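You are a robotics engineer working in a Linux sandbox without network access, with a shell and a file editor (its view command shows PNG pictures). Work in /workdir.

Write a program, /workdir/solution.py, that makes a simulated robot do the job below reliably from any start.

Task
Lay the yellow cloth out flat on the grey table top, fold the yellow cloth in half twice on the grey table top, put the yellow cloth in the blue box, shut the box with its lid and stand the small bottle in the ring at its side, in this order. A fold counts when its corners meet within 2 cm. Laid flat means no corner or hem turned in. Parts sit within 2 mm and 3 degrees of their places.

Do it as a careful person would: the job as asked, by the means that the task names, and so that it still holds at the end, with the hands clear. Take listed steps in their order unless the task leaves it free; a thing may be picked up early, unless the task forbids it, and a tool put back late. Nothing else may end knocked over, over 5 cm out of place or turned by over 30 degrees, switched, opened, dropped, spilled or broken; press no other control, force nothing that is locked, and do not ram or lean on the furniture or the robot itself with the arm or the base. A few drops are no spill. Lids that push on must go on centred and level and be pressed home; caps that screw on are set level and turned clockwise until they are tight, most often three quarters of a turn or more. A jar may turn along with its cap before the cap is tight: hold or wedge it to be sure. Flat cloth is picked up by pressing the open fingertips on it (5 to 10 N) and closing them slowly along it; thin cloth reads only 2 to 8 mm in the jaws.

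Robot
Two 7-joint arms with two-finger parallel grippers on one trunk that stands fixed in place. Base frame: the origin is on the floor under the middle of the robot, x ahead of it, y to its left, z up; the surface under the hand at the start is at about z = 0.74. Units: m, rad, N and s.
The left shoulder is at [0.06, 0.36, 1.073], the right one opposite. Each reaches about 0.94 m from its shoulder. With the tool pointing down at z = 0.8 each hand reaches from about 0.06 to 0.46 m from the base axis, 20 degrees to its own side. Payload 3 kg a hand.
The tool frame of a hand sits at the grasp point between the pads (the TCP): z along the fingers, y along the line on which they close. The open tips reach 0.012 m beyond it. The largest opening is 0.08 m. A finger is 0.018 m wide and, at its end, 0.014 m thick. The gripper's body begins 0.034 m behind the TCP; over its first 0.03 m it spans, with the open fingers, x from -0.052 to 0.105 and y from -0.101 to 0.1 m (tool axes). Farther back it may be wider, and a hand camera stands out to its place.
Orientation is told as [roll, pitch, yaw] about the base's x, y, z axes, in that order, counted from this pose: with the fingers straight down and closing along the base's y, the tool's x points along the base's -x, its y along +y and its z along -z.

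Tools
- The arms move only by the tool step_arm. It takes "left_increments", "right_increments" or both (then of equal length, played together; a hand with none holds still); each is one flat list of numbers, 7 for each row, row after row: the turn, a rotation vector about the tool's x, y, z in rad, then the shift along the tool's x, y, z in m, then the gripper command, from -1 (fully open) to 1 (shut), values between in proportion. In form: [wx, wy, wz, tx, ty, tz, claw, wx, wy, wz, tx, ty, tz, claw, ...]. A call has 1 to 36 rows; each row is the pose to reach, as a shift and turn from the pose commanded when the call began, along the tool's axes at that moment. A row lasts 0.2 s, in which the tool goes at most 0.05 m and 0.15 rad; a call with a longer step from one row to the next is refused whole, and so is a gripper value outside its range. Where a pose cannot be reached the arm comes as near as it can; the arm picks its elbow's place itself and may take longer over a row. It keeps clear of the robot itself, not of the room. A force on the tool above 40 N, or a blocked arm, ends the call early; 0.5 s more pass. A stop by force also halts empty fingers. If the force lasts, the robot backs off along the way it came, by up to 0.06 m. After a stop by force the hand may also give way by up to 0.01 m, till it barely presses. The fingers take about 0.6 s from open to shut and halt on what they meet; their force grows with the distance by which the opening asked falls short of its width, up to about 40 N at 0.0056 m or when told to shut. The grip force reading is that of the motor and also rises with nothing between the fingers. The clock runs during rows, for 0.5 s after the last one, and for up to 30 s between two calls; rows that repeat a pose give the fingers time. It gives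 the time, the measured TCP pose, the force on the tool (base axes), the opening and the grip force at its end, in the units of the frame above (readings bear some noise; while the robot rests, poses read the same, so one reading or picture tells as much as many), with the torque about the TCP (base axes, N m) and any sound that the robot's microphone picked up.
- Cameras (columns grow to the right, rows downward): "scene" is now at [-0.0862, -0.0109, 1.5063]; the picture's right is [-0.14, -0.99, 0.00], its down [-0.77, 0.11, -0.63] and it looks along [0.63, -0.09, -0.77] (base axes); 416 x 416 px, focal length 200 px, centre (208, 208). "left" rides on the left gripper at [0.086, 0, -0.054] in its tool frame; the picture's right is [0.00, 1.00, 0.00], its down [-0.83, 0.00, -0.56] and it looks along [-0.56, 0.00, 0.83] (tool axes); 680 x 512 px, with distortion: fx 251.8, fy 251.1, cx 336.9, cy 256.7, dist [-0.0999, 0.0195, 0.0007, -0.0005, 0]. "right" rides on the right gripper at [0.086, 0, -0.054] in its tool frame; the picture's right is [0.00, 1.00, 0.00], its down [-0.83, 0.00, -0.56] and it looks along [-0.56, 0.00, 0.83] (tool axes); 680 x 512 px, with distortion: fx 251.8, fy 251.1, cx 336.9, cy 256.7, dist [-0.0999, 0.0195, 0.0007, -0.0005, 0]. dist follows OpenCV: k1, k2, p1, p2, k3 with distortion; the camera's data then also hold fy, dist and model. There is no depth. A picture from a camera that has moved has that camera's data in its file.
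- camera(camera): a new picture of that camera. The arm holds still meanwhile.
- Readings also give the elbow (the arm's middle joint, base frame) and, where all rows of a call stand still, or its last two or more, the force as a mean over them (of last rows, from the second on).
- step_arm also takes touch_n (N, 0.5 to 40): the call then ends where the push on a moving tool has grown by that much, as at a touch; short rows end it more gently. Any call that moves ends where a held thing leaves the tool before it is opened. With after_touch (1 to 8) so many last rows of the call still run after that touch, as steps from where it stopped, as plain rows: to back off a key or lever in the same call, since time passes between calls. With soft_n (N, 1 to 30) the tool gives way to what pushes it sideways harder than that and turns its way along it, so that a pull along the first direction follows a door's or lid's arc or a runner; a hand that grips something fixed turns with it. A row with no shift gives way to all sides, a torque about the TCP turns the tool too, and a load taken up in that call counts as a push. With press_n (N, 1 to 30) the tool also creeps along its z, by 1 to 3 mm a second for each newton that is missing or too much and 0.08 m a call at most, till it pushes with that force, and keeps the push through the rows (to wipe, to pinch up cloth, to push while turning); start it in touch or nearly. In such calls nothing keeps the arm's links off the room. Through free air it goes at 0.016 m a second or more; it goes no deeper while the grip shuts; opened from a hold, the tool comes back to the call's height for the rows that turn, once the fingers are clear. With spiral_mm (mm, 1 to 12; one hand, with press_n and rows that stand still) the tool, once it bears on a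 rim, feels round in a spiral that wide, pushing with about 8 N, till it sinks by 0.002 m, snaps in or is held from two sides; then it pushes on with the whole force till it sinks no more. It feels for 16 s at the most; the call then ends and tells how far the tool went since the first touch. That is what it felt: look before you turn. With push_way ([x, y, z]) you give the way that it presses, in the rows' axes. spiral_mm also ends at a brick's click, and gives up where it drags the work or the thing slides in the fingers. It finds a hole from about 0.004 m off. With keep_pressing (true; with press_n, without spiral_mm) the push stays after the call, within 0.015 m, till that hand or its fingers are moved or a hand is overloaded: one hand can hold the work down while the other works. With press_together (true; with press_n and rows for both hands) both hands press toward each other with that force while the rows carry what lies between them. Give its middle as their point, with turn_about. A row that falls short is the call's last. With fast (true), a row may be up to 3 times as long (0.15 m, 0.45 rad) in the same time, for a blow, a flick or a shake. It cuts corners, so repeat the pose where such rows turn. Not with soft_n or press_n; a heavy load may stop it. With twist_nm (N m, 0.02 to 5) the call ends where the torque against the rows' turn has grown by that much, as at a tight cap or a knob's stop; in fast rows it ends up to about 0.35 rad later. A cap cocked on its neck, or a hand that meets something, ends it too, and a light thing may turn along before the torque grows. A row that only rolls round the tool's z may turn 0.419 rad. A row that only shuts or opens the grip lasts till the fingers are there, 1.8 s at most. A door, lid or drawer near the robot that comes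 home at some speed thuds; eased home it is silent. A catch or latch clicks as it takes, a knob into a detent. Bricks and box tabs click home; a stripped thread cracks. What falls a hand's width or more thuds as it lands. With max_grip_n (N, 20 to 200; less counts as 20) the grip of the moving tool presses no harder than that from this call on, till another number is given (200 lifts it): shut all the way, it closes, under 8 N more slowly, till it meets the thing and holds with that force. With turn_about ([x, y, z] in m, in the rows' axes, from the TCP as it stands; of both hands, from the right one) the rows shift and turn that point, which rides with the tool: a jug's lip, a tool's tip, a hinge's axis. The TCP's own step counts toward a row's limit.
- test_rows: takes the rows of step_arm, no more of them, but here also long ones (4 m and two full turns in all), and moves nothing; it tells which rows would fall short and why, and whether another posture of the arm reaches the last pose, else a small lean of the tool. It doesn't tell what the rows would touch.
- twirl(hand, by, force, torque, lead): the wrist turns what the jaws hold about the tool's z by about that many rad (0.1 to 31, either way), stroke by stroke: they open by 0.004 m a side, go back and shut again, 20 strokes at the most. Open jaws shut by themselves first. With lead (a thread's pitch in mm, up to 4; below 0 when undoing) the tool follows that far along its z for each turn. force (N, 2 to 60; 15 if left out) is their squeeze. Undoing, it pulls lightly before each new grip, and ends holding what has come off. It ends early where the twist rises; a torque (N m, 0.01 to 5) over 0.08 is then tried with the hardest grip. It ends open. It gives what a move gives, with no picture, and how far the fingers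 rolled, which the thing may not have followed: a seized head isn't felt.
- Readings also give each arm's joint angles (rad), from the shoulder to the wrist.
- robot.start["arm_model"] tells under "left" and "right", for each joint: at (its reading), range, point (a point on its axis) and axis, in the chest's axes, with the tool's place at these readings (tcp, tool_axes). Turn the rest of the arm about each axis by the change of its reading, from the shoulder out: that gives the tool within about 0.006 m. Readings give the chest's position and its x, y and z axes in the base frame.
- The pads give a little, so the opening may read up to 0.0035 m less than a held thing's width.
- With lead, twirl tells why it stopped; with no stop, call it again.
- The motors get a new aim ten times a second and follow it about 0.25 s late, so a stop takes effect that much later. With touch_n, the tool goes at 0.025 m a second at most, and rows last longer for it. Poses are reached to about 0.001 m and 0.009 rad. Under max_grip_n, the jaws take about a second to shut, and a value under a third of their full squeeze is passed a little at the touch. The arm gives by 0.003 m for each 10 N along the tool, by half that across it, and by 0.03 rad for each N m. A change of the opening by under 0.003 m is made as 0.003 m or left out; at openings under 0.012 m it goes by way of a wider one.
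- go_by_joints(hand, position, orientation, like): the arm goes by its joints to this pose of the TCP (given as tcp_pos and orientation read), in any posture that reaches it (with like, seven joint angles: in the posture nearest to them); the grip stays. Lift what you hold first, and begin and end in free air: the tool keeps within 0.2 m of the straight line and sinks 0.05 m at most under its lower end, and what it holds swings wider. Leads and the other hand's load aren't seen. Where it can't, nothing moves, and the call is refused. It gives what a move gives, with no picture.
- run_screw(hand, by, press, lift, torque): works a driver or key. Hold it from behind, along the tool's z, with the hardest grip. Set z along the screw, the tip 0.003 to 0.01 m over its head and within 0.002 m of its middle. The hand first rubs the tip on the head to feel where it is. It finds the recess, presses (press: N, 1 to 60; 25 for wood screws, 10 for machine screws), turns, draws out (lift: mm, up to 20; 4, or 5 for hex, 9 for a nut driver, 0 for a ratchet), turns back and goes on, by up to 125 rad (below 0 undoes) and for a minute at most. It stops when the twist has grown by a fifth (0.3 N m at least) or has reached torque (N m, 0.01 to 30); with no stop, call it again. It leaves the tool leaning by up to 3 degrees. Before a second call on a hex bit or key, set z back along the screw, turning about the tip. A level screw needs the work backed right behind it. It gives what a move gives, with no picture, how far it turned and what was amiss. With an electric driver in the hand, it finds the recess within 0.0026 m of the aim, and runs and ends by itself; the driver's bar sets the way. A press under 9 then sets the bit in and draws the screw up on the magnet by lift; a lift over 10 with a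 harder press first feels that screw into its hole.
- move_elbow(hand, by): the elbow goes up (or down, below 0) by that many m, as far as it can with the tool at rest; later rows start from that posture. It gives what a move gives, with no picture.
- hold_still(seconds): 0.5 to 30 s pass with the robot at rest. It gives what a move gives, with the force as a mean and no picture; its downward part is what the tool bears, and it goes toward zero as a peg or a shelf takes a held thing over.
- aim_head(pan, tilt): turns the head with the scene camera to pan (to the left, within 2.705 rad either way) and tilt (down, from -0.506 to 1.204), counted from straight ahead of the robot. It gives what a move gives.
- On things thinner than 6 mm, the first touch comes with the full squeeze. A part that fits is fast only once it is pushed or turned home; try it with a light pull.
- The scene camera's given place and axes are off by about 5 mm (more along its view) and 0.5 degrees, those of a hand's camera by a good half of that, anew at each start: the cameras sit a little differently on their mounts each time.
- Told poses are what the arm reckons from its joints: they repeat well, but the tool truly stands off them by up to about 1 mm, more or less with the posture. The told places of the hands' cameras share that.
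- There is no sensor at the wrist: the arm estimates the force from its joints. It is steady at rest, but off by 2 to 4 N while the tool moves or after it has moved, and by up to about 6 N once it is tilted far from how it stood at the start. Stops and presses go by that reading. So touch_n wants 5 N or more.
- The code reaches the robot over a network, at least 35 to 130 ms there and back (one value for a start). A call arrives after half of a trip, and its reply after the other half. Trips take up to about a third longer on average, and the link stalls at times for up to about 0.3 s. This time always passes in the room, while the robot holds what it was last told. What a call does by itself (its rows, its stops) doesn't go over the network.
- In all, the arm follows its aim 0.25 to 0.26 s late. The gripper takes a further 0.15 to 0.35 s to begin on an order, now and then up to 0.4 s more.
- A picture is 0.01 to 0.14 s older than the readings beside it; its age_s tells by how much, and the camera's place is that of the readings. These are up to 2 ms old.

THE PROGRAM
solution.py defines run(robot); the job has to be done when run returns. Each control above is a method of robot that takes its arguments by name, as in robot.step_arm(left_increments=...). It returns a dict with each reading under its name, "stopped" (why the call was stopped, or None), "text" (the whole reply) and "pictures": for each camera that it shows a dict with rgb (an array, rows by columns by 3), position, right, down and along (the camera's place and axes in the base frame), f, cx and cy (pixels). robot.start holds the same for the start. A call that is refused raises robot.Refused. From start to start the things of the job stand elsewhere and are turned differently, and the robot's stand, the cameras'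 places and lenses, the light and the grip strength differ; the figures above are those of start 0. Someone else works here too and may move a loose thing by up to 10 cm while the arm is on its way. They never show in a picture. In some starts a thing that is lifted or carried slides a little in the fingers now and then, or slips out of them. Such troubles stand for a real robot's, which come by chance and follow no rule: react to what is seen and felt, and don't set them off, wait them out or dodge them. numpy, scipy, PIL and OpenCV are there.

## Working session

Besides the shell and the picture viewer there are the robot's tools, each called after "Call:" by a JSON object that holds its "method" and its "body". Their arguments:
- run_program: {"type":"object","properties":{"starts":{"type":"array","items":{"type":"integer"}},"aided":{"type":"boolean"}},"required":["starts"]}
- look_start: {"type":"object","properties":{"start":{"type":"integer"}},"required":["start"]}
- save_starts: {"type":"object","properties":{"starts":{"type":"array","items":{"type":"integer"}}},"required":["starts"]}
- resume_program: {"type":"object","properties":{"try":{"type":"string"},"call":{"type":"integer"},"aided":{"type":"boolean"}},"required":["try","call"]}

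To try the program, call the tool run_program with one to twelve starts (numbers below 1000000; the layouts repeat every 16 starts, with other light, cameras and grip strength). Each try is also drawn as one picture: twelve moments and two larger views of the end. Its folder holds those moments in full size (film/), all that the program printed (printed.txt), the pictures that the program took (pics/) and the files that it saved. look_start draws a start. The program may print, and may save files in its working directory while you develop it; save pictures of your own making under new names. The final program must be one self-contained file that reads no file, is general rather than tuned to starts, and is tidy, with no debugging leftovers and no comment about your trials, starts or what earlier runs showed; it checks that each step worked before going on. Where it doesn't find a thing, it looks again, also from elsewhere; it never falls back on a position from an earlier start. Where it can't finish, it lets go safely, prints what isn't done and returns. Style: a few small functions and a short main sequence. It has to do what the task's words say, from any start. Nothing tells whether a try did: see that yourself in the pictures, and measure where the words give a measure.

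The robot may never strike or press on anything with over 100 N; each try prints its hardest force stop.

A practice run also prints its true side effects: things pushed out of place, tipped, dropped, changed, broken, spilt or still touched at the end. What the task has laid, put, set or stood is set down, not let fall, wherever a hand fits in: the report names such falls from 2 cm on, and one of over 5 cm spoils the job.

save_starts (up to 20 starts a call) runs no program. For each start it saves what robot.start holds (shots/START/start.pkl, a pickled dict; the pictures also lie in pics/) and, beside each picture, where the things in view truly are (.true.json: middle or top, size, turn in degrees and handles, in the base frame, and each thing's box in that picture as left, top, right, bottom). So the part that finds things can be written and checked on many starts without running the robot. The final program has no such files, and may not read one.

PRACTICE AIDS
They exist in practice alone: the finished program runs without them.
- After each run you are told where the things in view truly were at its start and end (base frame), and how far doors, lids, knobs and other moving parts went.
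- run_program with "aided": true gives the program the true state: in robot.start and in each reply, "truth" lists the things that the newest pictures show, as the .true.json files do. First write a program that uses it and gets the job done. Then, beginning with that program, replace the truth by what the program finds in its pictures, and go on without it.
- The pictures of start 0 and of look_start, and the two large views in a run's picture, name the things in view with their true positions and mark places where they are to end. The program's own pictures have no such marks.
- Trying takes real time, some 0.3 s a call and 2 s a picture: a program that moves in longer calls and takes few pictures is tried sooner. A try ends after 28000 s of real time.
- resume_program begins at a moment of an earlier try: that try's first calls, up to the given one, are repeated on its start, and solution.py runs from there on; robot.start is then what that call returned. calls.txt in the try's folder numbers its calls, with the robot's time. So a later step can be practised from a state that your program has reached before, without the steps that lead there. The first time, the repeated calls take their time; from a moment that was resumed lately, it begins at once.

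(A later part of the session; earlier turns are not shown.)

```bash
cd /workdir && cat src/d_cloth.py
```

```text
# ---------------------------------------------------------------- the cloth

class Cloth:
    """The cloth's outline as seen from above."""

    def __init__(self, plan):
        self.plan, self.outline = plan, plan.outlines(plan.yellow)[0]
        self.depth = plan.depth(plan.filled(self.outline))
        self.room = plan.depth(~cv2.morphologyEx((plan.blue | plan.orange).astype(np.uint8), cv2.MORPH_OPEN, np.ones((7, 7))).astype(bool))
        hull = cv2.convexHull(self.outline.astype(np.float32))
        self.tips = cv2.approxPolyDP(hull, 0.006, True)[:, 0].astype(float)
        self.frame = cv2.boxPoints(cv2.minAreaRect(hull)).astype(float)
        self.centre = self.frame.mean(0)

    def corner(self, way):
        return self.outline[np.argmax(self.outline @ way)]

    def sides(self):
        """The two sides of the enclosing rectangle as vectors: the one ahead and the one to the left."""
        sides = self.frame - np.roll(self.frame, 1, 0)
        return np.array([max(sides, key=lambda side: side[axis] / norm(side)) for axis in (0, 1)])

    def measures(self, ahead, across, under, over, blunt):
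        """Whether it is a rectangle of these sides, give or take, whose corners are all there."""
        excess = norm(self.sides()) - [ahead, across]
        gaps = norm(self.outline[:, None] - self.frame).min(0)
        log("measures", norm(self.sides()), gaps, round(area(self.outline), 4), self.sides()[0], self.centre)
        return excess.min() > -under and excess.max() < over and gaps.max() < blunt and area(self.outline) > 0.93 * ahead * across

    def point(self, tip):
        """The angle that the cloth fills at a tip, and the way the tip points."""
        around = norm(self.plan.xy - tip) < 0.04
        inside = self.plan.xy[around & (self.depth > 0)]
        return 2 * PI * len(inside) / around.sum(), bearing(tip - inside.mean(0))

    def spot(self, tip, closing, inset):
        """The place nearest to a tip at which both fingertips stand on the cloth."""
        xy = self.plan.xy[self.depth > inset + 0.008]
        xy = xy[np.min([self.plan.at(self.depth, xy + s * GAP / 2 * unit(closing)) for s in (-1, 1)], 0) > inset]
        if not len(xy):
            raise Failed("the cloth offers no place to pinch")
        return xy[norm(xy - tip).argmin()]


def view_cloth(rig, xy, z=TABLE + 0.004):
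    """Look down on the cloth, starting where it is expected."""
    for _ in range(4):
        hand = "left" if xy[1] > 0.3 else "right"
        out = outward(hand, xy - [0.06, 0])
        rig.travel({hand: aim(hand, xy - [0.06, 0] + out * (np.clip(norm(out), 0.47, 0.76) / norm(out) - 1), 1.05, 0, 0.08, lean=0)})
        plan = Plan(rig.picture(hand), z, xy, 0.34, 0.001)
        if hand == "left":
            rig.park(hand)
        seen = see_cloth(plan)
        if seen is not None and norm(seen - xy) < 0.1:
            return Cloth(plan)
        xy = search(rig, "cloth", see_cloth, z) if seen is None else seen
    raise Failed("the cloth cannot be seen well")


def pinch(rig, poses, gap=GAP, layers=1):
    """Press the open fingertips on the cloth and close them along it. Returns how many layers each hand holds."""
    rig.travel({h: np.r_[p[:2], 0.82, p[3:6], gap] for h, p in poses.items()})
    rig.move({h: [np.r_[p[:2], 0.757 + 0.003 * layers, p[3:6]]] for h, p in poses.items()}, step=0.004, touch_n=10)
    rig.jaws(poses, gap, hold=6, press_n=9)
    rig.jaws(poses, 0, rows=3, hold=1, press_n=9)
    rig.move({h: [raised(rig.pose(h), 0.015)] for h in poses}, step=0.015)
    if not all(map(rig.holds, poses)):
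        raise Failed("the pinch caught no cloth")
    return max(round(rig.width(h) / LAYER) for h in poses)


def unpinch(rig, hands, gap=0.045):
    rig.jaws(hands, gap, hold=2)
    rig.move({h: [raised(rig.pose(h), 0.06)] for h in hands}, step=0.03)


def hanging_length(rig, camera, top):
    """How much cloth hangs below the fingertips."""
    pic = rig.picture(camera)
    facing, into_space = swung(pic, top, (pic["position"] - top) * [1, 1, 0])
    plan = Plan(facing, top[2], top, 0.42, 0.003)
    plan.yellow &= norm((into_space(plan.xy) - top)[..., :2]) < 0.22
    if see_cloth(plan) is None:
        raise Failed("no cloth hangs from the fingers")
    return np.clip(top[2] - 0.015 - into_space(plan.outlines(plan.yellow)[0])[:, 2].min(), 0.1, 0.36)


def drape(length):
    """How far on and how high the held end goes while hanging cloth is laid down without sliding."""
    laid = length * np.array([0.05, 0.15, 0.3, 0.48, 0.65, 0.83, 1])
    bend = 0.45 * laid
    height = np.hypot(bend, length - laid) - bend
    return np.c_[np.r_[0, laid + bend * np.arccosh(1 + height / bend)], TABLE + 0.02 + np.r_[length - 0.005, height]]


def best_tip(cloth, dice):
    """The hand and pose that pinch the tip most like a free corner, with a little chance in the choice."""
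    def merit(tip):
        room = cloth.plan.at(cloth.room, tip)
        return -abs(cloth.point(tip)[0] - 1.3) + dice.normal(0, 0.15) - 40 * max(0, 0.04 - room) - 10 * max(0, lean(tip))
    def lean(xy):
        return lean_needed(hand, xy, TABLE + 0.016)
    hand = "left" if cloth.centre[1] > 0.1 else "right"
    tip = max(cloth.tips, key=merit)
    way = cloth.point(tip)[1]
    upright, ahead = -0.25 < lean(tip) <= 0, bearing(outward(hand, tip))
    yaw = ahead + wrap(way - PI / 2 - ahead, PI) if upright else ahead
    xy = cloth.spot(tip, yaw + PI / 2, dice.uniform(0.01, 0.016))
    return hand, aim(hand, xy, TABLE + 0.016, yaw, lean=0 if upright else lean(xy)), way


def drag_out(rig, cloth, near, dice):
    """Hang the cloth from one tip and draw it out across the free part of the table."""
    hand, pose, way = best_tip(cloth, dice)
    other, side, x = OTHER[hand], SIDE[hand], near + 0.1
    rig.travel({other: aim(other, [0.62, -0.38 * side], 1.0, side * PI / 2, 0.08, lean=0.95, toward=side * PI / 2)})
    layers = pinch(rig, {hand: pose})
    yaw = 0 if side * np.sin(way - pose[3]) < 0 else -side * PI
    rig.go(hand, aim(hand, pose, 0.95, pose[3]), aim(hand, pose + [0.05, 0, 0, 0, 0, 0], 1.15, pose[3]),
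           aim(hand, [x, 0.3 * side], 1.22, yaw), hold=3)
    length = hanging_length(rig, other, rig.pose(hand)[:3])
    log("DRAG", hand, layers, round(length, 3), pose, way)
    path = drape(length) - [length, 0]
    path = np.vstack([path[0] + [-0.09, 0.025], path[:-1] - [0.04, 0], [0, 0.775]])
    rig.go(hand, *(aim(hand, [x, -side * (0.1 + on)], z, yaw) for on, z in path), step=0.025)
    unpinch(rig, [hand])
    rig.park(other)
    return np.array([x, -side * (0.1 - length / 2)])


def best_edge(cloth, near, dice):
    """The two pinch poses at the ends of the stretch most like a whole side, and how like one it is."""
    found = []
    for left in cloth.tips:
        for right in cloth.tips:
            along = bearing(left - right)
            if abs(along - PI / 2) > 0.9 or not 0.2 < norm(left - right) < 0.305:
                continue
            poses = {h: aim(h, cloth.spot(tip, along + PI / 2, 0.008), TABLE, along - PI * (h == "left"), lean=0)
                     for h, tip in (("left", left), ("right", right))}
            if norm(poses["left"][:2] - poses["right"][:2]) < 0.17 or any(
                    norm(outward(h, p)) > 0.785 or not near - 0.01 < p[0] < near + 0.215 for h, p in poses.items()):
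                continue
            share = np.mean((cloth.plan.xy[cloth.depth > 0] - right) @ unit(along + PI / 2) > 0)
            flaw = abs(norm(left - right) - CLOTH) / 0.03 + min(share, 1 - share) / 0.06
            flaw += sum(max(0, abs(cloth.point(tip)[0] - PI / 2) - 0.15) for tip in (left, right)) / 0.6
            found.append((flaw + dice.uniform(0, 0.3), poses))
            log("  edge", left, right, round(flaw, 2), round(share, 2), [round(cloth.point(t)[0], 2) for t in (left, right)])
    return min(found, key=lambda pair: pair[0], default=(np.inf, None))


def spread(rig, poses, near, whole_side):
    """Hang the cloth from both hands and lay it down: toward the robot if they hold a whole side, else away from it."""
    layers = pinch(rig, poses)
    span = norm(poses["left"][:2] - poses["right"][:2])

    def carry(*places, **options):
        return rig.move({h: [aim(h, [x, SIDE[h] * span / 2], z, -SIDE[h] * PI / 2, None, *lean, toward=0)
                             for x, z, *lean in places] for h in SIDE}, **options)
    carry((near + 0.08, 0.87), (near + 0.08, 1.1), step=0.03)
    span += 0.05
    taut = carry((near + 0.08, 1.1), step=0.004, touch_n=6)
    span = norm((rig.pose("left") - rig.pose("right"))[:2]) - 0.006
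    carry((near + 0.08, 1.1), hold=2)
    length = hanging_length(rig, "scene", np.array([near + 0.08, 0, 1.1]))
    log("SPREAD", whole_side, layers, taut, round(norm(poses["left"][:2] - poses["right"][:2]), 3), round(span, 3), round(length, 3))
    if whole_side and layers == 1:
        far = near + ROOM - 0.087
        path = drape(0.232)
        carry((far + 0.015, path[0, 1] + 0.03, 0.8), hold=3)
        carry(*((far - on, z, max(0, 0.75 - 5.5 * on)) for on, z in path), step=0.025)
    else:
        path = drape(length)
        carry((near + 0.01, path[0, 1] + 0.02), hold=2)
        carry(*((near + min(0.045 + on, 0.24), max(z, 0.78)) for on, z in path), step=0.025)
    unpinch(rig, SIDE)
    rig.park("left")
    return np.array([near + 0.15, 0])


def unfold(rig, cloth, near, dice, dragged):
    """One move toward a flat cloth. Returns where the cloth is to be expected, and whether the move was a drag."""
    flaw, poses = best_edge(cloth, near, dice)
    open_share = area(cloth.outline) / CLOTH ** 2
    if flaw > 4.5 or (open_share < 0.6 and not dragged):
        return drag_out(rig, cloth, near, dice), True
    return spread(rig, poses, near, flaw < 1.2 and open_share > 0.6), False


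def fold(rig, cloth, way, holds, layers):
    """Fold along a way. Each hand holds the edge some distance inward of a corner and takes it to the corner ahead."""
    def poses(corners, *places):
        return {h: [aim(h, corners[h] + holds[h] + on * way, z, in_range(h, corners[h], bearing(holds[h]))) for on, z in places]
                for h in holds}
    outer = {h: -hold / norm(hold) for h, hold in holds.items()}
    start = {h: cloth.corner(outer[h] - way) for h in holds}
    inset = 0.003 + 0.003 * layers + GAP / 2
    if pinch(rig, {h: path[0] for h, path in poses(start, (inset, TABLE + 0.016)).items()}, layers=layers) != layers:
        raise Failed("the pinch did not take all layers of the edge")
    rig.move(poses(start, (inset, 0.81), (inset - 0.04, 0.862), (inset + 0.025, 0.85)), step=0.022)
    goal = {h: Cloth(Plan(rig.picture(h), TABLE + 0.004 * layers, start[h] + 0.14 * way, 0.2, 0.001)).corner(outer[h] + way)
            for h in holds}
    log("FOLD", start, goal)
    if max(norm(goal[h] - start[h] - 0.16 * way) for h in holds) > 0.07:
        raise Failed("the far corners are not where they should be")
    rig.move(poses(goal, (-0.065, 0.812), (-0.052, 0.759 + 0.009 * layers)), step=0.02)
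    unpinch(rig, holds, 0.05)
    rig.park("left")
    return np.mean([goal[h] - 0.06 * (outer[h] + way) for h in holds], 0)


def carry_to_box(rig, cloth, box):
    """Take the folded cloth by its free end, which keeps the layers together, and lay it in the box."""
    ahead, left = cloth.sides() / norm(cloth.sides())[:, None]
    xy = (cloth.corner(left + ahead) + cloth.corner(left - ahead)) / 2 - 0.038 * left
    pose = aim("right", xy, TABLE + 0.025, bearing(ahead))
    if pinch(rig, {"right": pose}, 0.045, layers=4) < 3:
        raise Failed("the pinch did not take all layers of the end")
    yaw = wrap(box[3], PI / 2)
    way = [aim("right", box[:2] + on * unit(yaw + PI / 2), z, yaw, lean=0) for on, z in
           ((-0.03, 0.92), (-0.03, 0.86), (0.01, 0.82), (0.03, 0.774))]
    rig.go("right", aim("right", xy, 0.92, pose[3]), aim("right", [0.66, -0.4], 0.92, yaw), way[0], step=0.035)
    rig.picture("right")
    rig.go("right", *way[1:], step=0.015)
    unpinch(rig, ["right"])
    return box[:2]


def put_cloth_down(rig, near):
    hands = [h for h in SIDE if rig.gap[h] == 0]
    if any(rig.holds(h) and rig.pose(h)[2] > 0.8 for h in hands):
        rig.move({h: [aim(h, [near + 0.13, SIDE[h] * 0.11], z, rig.pose(h)[3]) for z in (max(rig.pose(h)[2], 0.9), 0.8)] for h in hands})
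    if hands:
        unpinch(rig, hands)
    rig.park(*SIDE)


def box_cloth(rig):
    """Look at the cloth and make the move that its shape calls for, until it lies twice folded in the box."""
    near = search(rig, "laundry", see_laundry, 0.775, STATIONS[::-1])[0]
    log("near", near, rig.thing("grey table top"))
    box, _ = measure_box(rig, search(rig, "box", see_box, BOX_RIM), BOX_RIM)
    xy, folds, dragged, dice = search(rig, "cloth", see_cloth, TABLE), 0, False, np.random.default_rng(0)
    for _ in range(ROUNDS):
        try:
            cloth = view_cloth(rig, xy, TABLE + 0.004 * (folds + 1))
            xy, (ahead, left) = cloth.centre, cloth.sides() / norm(cloth.sides())[:, None]
            log("ROUND", _, folds, rig.state["clock"])
            if folds == 2 and cloth.measures(CLOTH / 2, CLOTH / 2, 0.02, 0.014, 0.03):
                if abs(spun(cloth.outline - box[:2], -box[3])).max() < BOX / 2:
                    return
                box, _ = measure_box(rig, box, BOX_RIM)
                xy = carry_to_box(rig, cloth, box)
            elif folds >= 1 and cloth.measures(CLOTH / 2, CLOTH, 0.012, 0.012, 0.018):
                folds = 2
                xy = fold(rig, cloth, left, {"right": -0.055 * ahead}, 2)
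            elif cloth.measures(CLOTH, CLOTH, 0.01, 0.012, 0.009):
                folds = 1
                xy = fold(rig, cloth, ahead, {h: -0.016 * SIDE[h] * left for h in SIDE}, 1)
            else:
                folds = 0
                xy, dragged = unfold(rig, cloth, near, dice, dragged)
        except Failed as why:
            print("Cloth:", why)
            put_cloth_down(rig, near)
    raise Failed("the cloth would not lie as it should")
```

```bash
cd /workdir && cat src/e_rigid.py src/z_debug.py dev/e11.py dev/views.py dev/sum.sh dev/show.py dev/lib.py; ls dev runs* tries* 2>/dev/null
```

```text
# ---------------------------------------------------------------- the lid and the bottle

def pick_up(rig, see, point, grip_at, size):
    """Close the right hand on a located thing, making sure on the way down that it is still there."""
    pose = grip_at(point)
    rig.travel({"right": raised(pose, 0.05)})
    for height in (0.05, 0):
        touched = height == 0 and rig.go("right", pose, step=0.005, touch_n=8)
        if touched or norm(look_closely(rig, see, point, 0.06)[1] - point) > 0.008:
            raise Failed("the thing has moved")
    rig.jaws(["right"], 0)
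    if abs(rig.width("right") - size) > 0.005:
        raise Failed("the grip missed")
    return rig.pose("right")


def lower(rig, pose, above=0.01, force=5):
    """Lower the load from just above a pose until it touches; returns how far above the pose it stayed."""
    rig.go("right", raised(pose, above), step=0.03)
    rig.go("right", raised(pose, -0.012), step=0.002, touch_n=force)
    return rig.pose("right")[2] - pose[2]


def release(rig):
    rig.jaws(["right"], 0.055, rows=3, hold=2)
    rig.go("right", raised(rig.pose("right"), 0.07), step=0.025)


def put_back(rig, pose, height):
    here = rig.pose("right")
    rig.go("right", raised(here, pose[2] + height - here[2]), raised(pose, height))
    lower(rig, pose, 0.015)
    release(rig)


def knob_grip(point):
    """Far out the tool must lean; it then has its camera on the high side."""
    lean = lean_needed("right", point, point[2])
    yaw = bearing(outward("right", point)) + (PI if lean_needed("right", point, TABLE) > 0 else 0.5)
    return aim("right", point, point[2] + 0.001, yaw, 0.06, lean)


def moved_along(pose, held, goal):
    """The tool's pose that takes a held thing from one pose to another."""
    turn = axes(goal) @ axes(held).T
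    return pose_of(goal[:3] + turn @ (pose[:3] - held[:3]), turn @ axes(pose), pose[3] + goal[3] - held[3])


def lid_in_hand(rig, guess):
    lid, _, share = fit_square([rig.picture("right")], guess, [2, 4, 5])
    log("lid", lid, share, rig.thing("blue lid"))
    if share < 0.35:
        raise Failed("the lid's outline is unclear")
    return lid


def seat_lid(rig, grip, box):
    """Carry the gripped lid level to the box and lower it in. Returns whether it went home."""
    lid = lid_in_hand(rig, np.r_[grip[:2], LID_ON_TABLE])
    turn = bearing(outward("right", box)) + 0.5 - grip[3]
    yaw = lid[3] + turn + wrap(box[3] - lid[3] - turn, PI / 2)
    via = np.array([0.55, max(lid[1], box[1], -0.68)])
    way = [np.r_[lid[:2], 0.87, lid[3], 0, 0]]
    way += [np.r_[lid[:2] + (via - lid[:2]) * min(1, 2 * t), 0.87, lid[3] + (yaw - lid[3]) * t, 0, 0] for t in (0.25, 0.5, 0.75, 1)]
    way += [np.r_[box[:2], z, yaw, 0, 0] for z in (0.87, LID_ON_BOX + 0.02)]
    rig.go("right", *(moved_along(grip, lid, goal) for goal in way), hold=1)
    pose = rig.pose("right")
    home = moved_along(pose, lid_in_hand(rig, moved_along(lid, grip, pose)), raised(way[-1], -0.02))
    home[:2] += OFFSET.pop(0) if OFFSET else 0
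    high = lower(rig, home); log("high", high)
    if high > 0.002:
        rig.play({"right": [np.r_[rig.pose("right"), 0]] * 3}, press_n=8, spiral_mm=4); log(rig.state["text"][:500])
    log("high", rig.pose("right")[2] - home[2])
    return rig.pose("right")[2] - home[2] < 0.002


def shut_box(rig):
    box, _ = measure_box(rig, search(rig, "box", see_box, BOX_RIM), BOX_RIM)
    knob = locate(rig, see_knob, np.r_[search(rig, "lid", see_knob, KNOB_Z), KNOB_Z], knob_grip)
    log("knob", knob, rig.thing("blue lid"))
    grip = pick_up(rig, see_knob, knob, knob_grip, KNOB)
    if not seat_lid(rig, grip, box):
        put_back(rig, grip, 0.12)
        raise Failed("the lid did not go home")
    release(rig)
    return box


def bottle_grip(point):
    """The hand leans away from the wall on the right, with its camera on the open side."""
    pose = aim("right", point, point[2] - 0.015, -PI / 2, 0.06)
    pose[4] -= 0.2
    return pose


def stand_bottle(rig, box):
    box, ring = measure_box(rig, box, LID_ON_BOX)
    log("ring", ring)
    cap = locate(rig, see_cap, np.r_[search(rig, "bottle", see_cap, CAP_Z), CAP_Z], bottle_grip)
    log("cap", cap, rig.thing("small bottle"))
    grip = pick_up(rig, see_cap, cap, bottle_grip, BOTTLE)
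    along = axes(grip)[:2, 1]
    foot = cap[:2] + along * ((grip[:2] - cap[:2]) @ along)
    home = np.r_[grip[:2] + ring - foot, grip[2] + 0.004, grip[3:]]
    home[:2] += OFFSET.pop(0) if OFFSET else 0
    rig.go("right", raised(grip, 0.085), raised(home, 0.08), raised(home, 0.04), step=0.03)
    high = lower(rig, home, 0.035); log("high", high)
    if high > 0.008:
        rig.play({"right": [np.r_[rig.pose("right"), 0]] * 3}, press_n=6, spiral_mm=5); log(rig.state["text"][:500])
    log("high", rig.pose("right")[2] - home[2])
    if rig.pose("right")[2] - home[2] > 0.008:
        put_back(rig, grip, 0.085)
        raise Failed("the bottle did not go into the ring")
    release(rig)
    log("cap", locate(rig, see_cap, np.r_[ring, CAP_Z], bottle_grip), rig.thing("small bottle"))


# ---- DEBUG
import pickle, builtins, sys, time
LOG = open("log.txt", "w")
def log(*a):
    builtins.print(*a, file=LOG, flush=True)
np.set_printoptions(precision=4, suppress=True, linewidth=220)
def _caller():
    f = sys._getframe(2); names = []
    while f and len(names) < 4:
        n = f.f_code.co_name
        if n not in ("move", "go", "play", "jaws", "_play", "_say", "travel", "<lambda>", "<listcomp>", "<dictcomp>", "picture", "_picture") : names.append(n)
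        if n == "run": break
        f = f.f_back
    return names
_init0, _play0 = Rig.__init__, Rig.play
def _init(self, robot):
    _init0(self, robot); self.n = 0; self.truth = robot.start.get("truth"); self.calls = 0
def _thing(self, name):
    tr = self.truth
    if not tr: return None
    tr = tr["things"] if isinstance(tr, dict) else tr
    return next((t for t in tr if t["name"] == name), None)
def _play(self, paths, **kw):
    try:
        return _play0(self, paths, **kw)
    finally:
        _say(self, paths)
def _say(self, paths):
    s = self.state; r = s["stopped"]
    out = []
    for h, w in paths.items():
        err = norm(self.pose(h)[:3] - w[-1][:3])
        out.append(f"{h[0].upper()} {self.pose(h).round(3)} F={s[h+'_contact_force']} w={s[h+'_grip_width']} gf={s[h+'_grip_force']:.0f} E={np.round(s[h+'_elbow'],2)} q={np.round(s[h+'_joint angles'],1)}" + (f" SHORT {err:.3f}" if err > 0.012 and not r else ""))
    snd = [l for l in s["text"].split("\n") if "sound" in l.lower() or "heard" in l.lower()]
    log("t=%.1f" % s["clock"], _caller()[0], *out, "STOP " + r[:90] if r else "", *snd)
def _picture(self, camera, tag=None):
    r = self.robot.camera(camera=camera)
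    pic = r["pictures"][camera]
    pic = {**pic, **{key: np.array(pic[key], float) for key in ("position", "right", "down", "along")}}
    self.n += 1
    if camera == "right": pic = remounted(pic, self.mount)
    tag = tag or "-".join(_caller()[:2][::-1])
    self.truth = r.get("truth")
    pickle.dump(dict(pic=pic, truth=self.truth, pose={h: self.pose(h) for h in SIDE}, mount=self.mount, state={k: v for k, v in self.state.items() if k not in ("pictures", "arm_model")}), open(f"s{self.n:03d}_{camera}_{tag}.pkl", "wb"))
    t = self.thing("yellow cloth")
    log("  shot", self.n, camera, tag, *([t["own_corners"], t["lies_open"]] if t else []))
    return pic
Rig.__init__, Rig.play, Rig.picture, Rig.thing = _init, _play, _picture, _thing

def print(*a):
    log("PRINT", *a); builtins.print(*a)
OFFSET = []; ROUNDS = 8
def run(robot):
    g = Rig(robot)
    g.state.update(robot.aim_head(pan=0, tilt=0.75))
    g.park(*SIDE)
    try:
        box_cloth(g)
    except Failed as why:
        print(why)
from vis import *
import sys
# views.py cols run start...   : the top views of the cloth with the true corners
cols=int(sys.argv[1]); ims=[]
for s in sys.argv[3:]:
    fs=sorted(glob.glob(f'../runs/{sys.argv[2]}_start{s}/s*view_cloth*.pkl')); row=[]
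    for f in fs[:2*cols]:
        d=load(f); t=truth(d,'yellow cloth'); res=0.0024*8/cols if cols<8 else 0.0024
        res=0.46/(1530//cols)
        if t: c=t['centre']
        else:
            p=d['pose']['right']; c=[p[0]+.06,p[1]]
        box=(c[0]-.19,c[0]+.19,c[1]-.23,c[1]+.23)
        im=ortho(d['pic'],0.746,*box,res).copy(); im=cv2.convertScaleAbs(im,alpha=min(2.0,110/np.median(im)))
        for k,q in enumerate(t['own_corners'] if t else []):
            p=(int((box[3]-q[1])/res),int((box[1]-q[0])/res)); cv2.circle(im,p,2,(255,0,0),1); cv2.putText(im,str(k),(p[0]+3,p[1]),0,.3,(255,0,0))
        cv2.putText(im,s+' '+f.split('/')[3][:4]+(' %.2f'%t['lies_open'] if t else ''),(2,10),0,.4,(0,255,0)); row.append(im)
    ims+=row+[np.zeros((9,9,3),np.uint8)]*(-len(row)%cols)
sheet(ims,cols)
#!/bin/bash
r=$1; shift
for s in "$@"; do echo "== $s"; grep -E "^(${K:-near|DRAG|SPREAD|PRINT|FOLD})" /workdir/runs/${r}_start$s/log.txt | sed -E "s/array//g; s/ +/ /g; s/\[ /[/g; s/'//g" | cut -c1-${W:-100}; done
from vis import *
import sys
# show.py cols width files...
cols,w=int(sys.argv[1]),int(sys.argv[2]); ims=[]
for f in sys.argv[3:]:
    d=load(f); im=d['pic']['rgb']; im=cv2.resize(im,(w,int(w*im.shape[0]/im.shape[1])),interpolation=cv2.INTER_AREA)
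    im=cv2.convertScaleAbs(im,alpha=min(2.0,110/np.median(im)))
    cv2.putText(im,'/'.join(f.split('/')[-2:])[:-4],(2,12),0,.42,(0,255,0)); ims.append(im)
sheet(ims,cols)
import sys, os
log = print
exec("".join(open('/workdir/src/' + f).read() for f in ('a_core.py', 'b_see.py', 'c_find.py', 'd_cloth.py')))
from vis import load, truth, sheet
import glob, time
np.set_printoptions(precision=3, suppress=True, linewidth=200)
dev:
colstat.py
e10.py
e11.py
e8.py
e9.py
kin.py
lg.sh
lib.py
mont.py
old
show.py
sum.sh
t1.py
t2.py
t3.py
t4.py
t5.py
views.py
vis.py

runs:
002_start0
003_start0
003_start14
003_start5
003_start6
004_start14
005_start0
005_start14
005_start5
005_start8
006_start5
007_start5
008_start5
009_start0
009_start1
009_start11
009_start8
010_start1
010_start10
010_start11
010_start13
010_start2
010_start3
010_start4
010_start8
011_start1
011_start11
011_start2
011_start3
011_start4
011_start8
012_start8
013_start8
014_start0
014_start13
014_start14
014_start2
014_start5
014_start7
015_start0
015_start13
015_start14
015_start2
015_start5
015_start7
```

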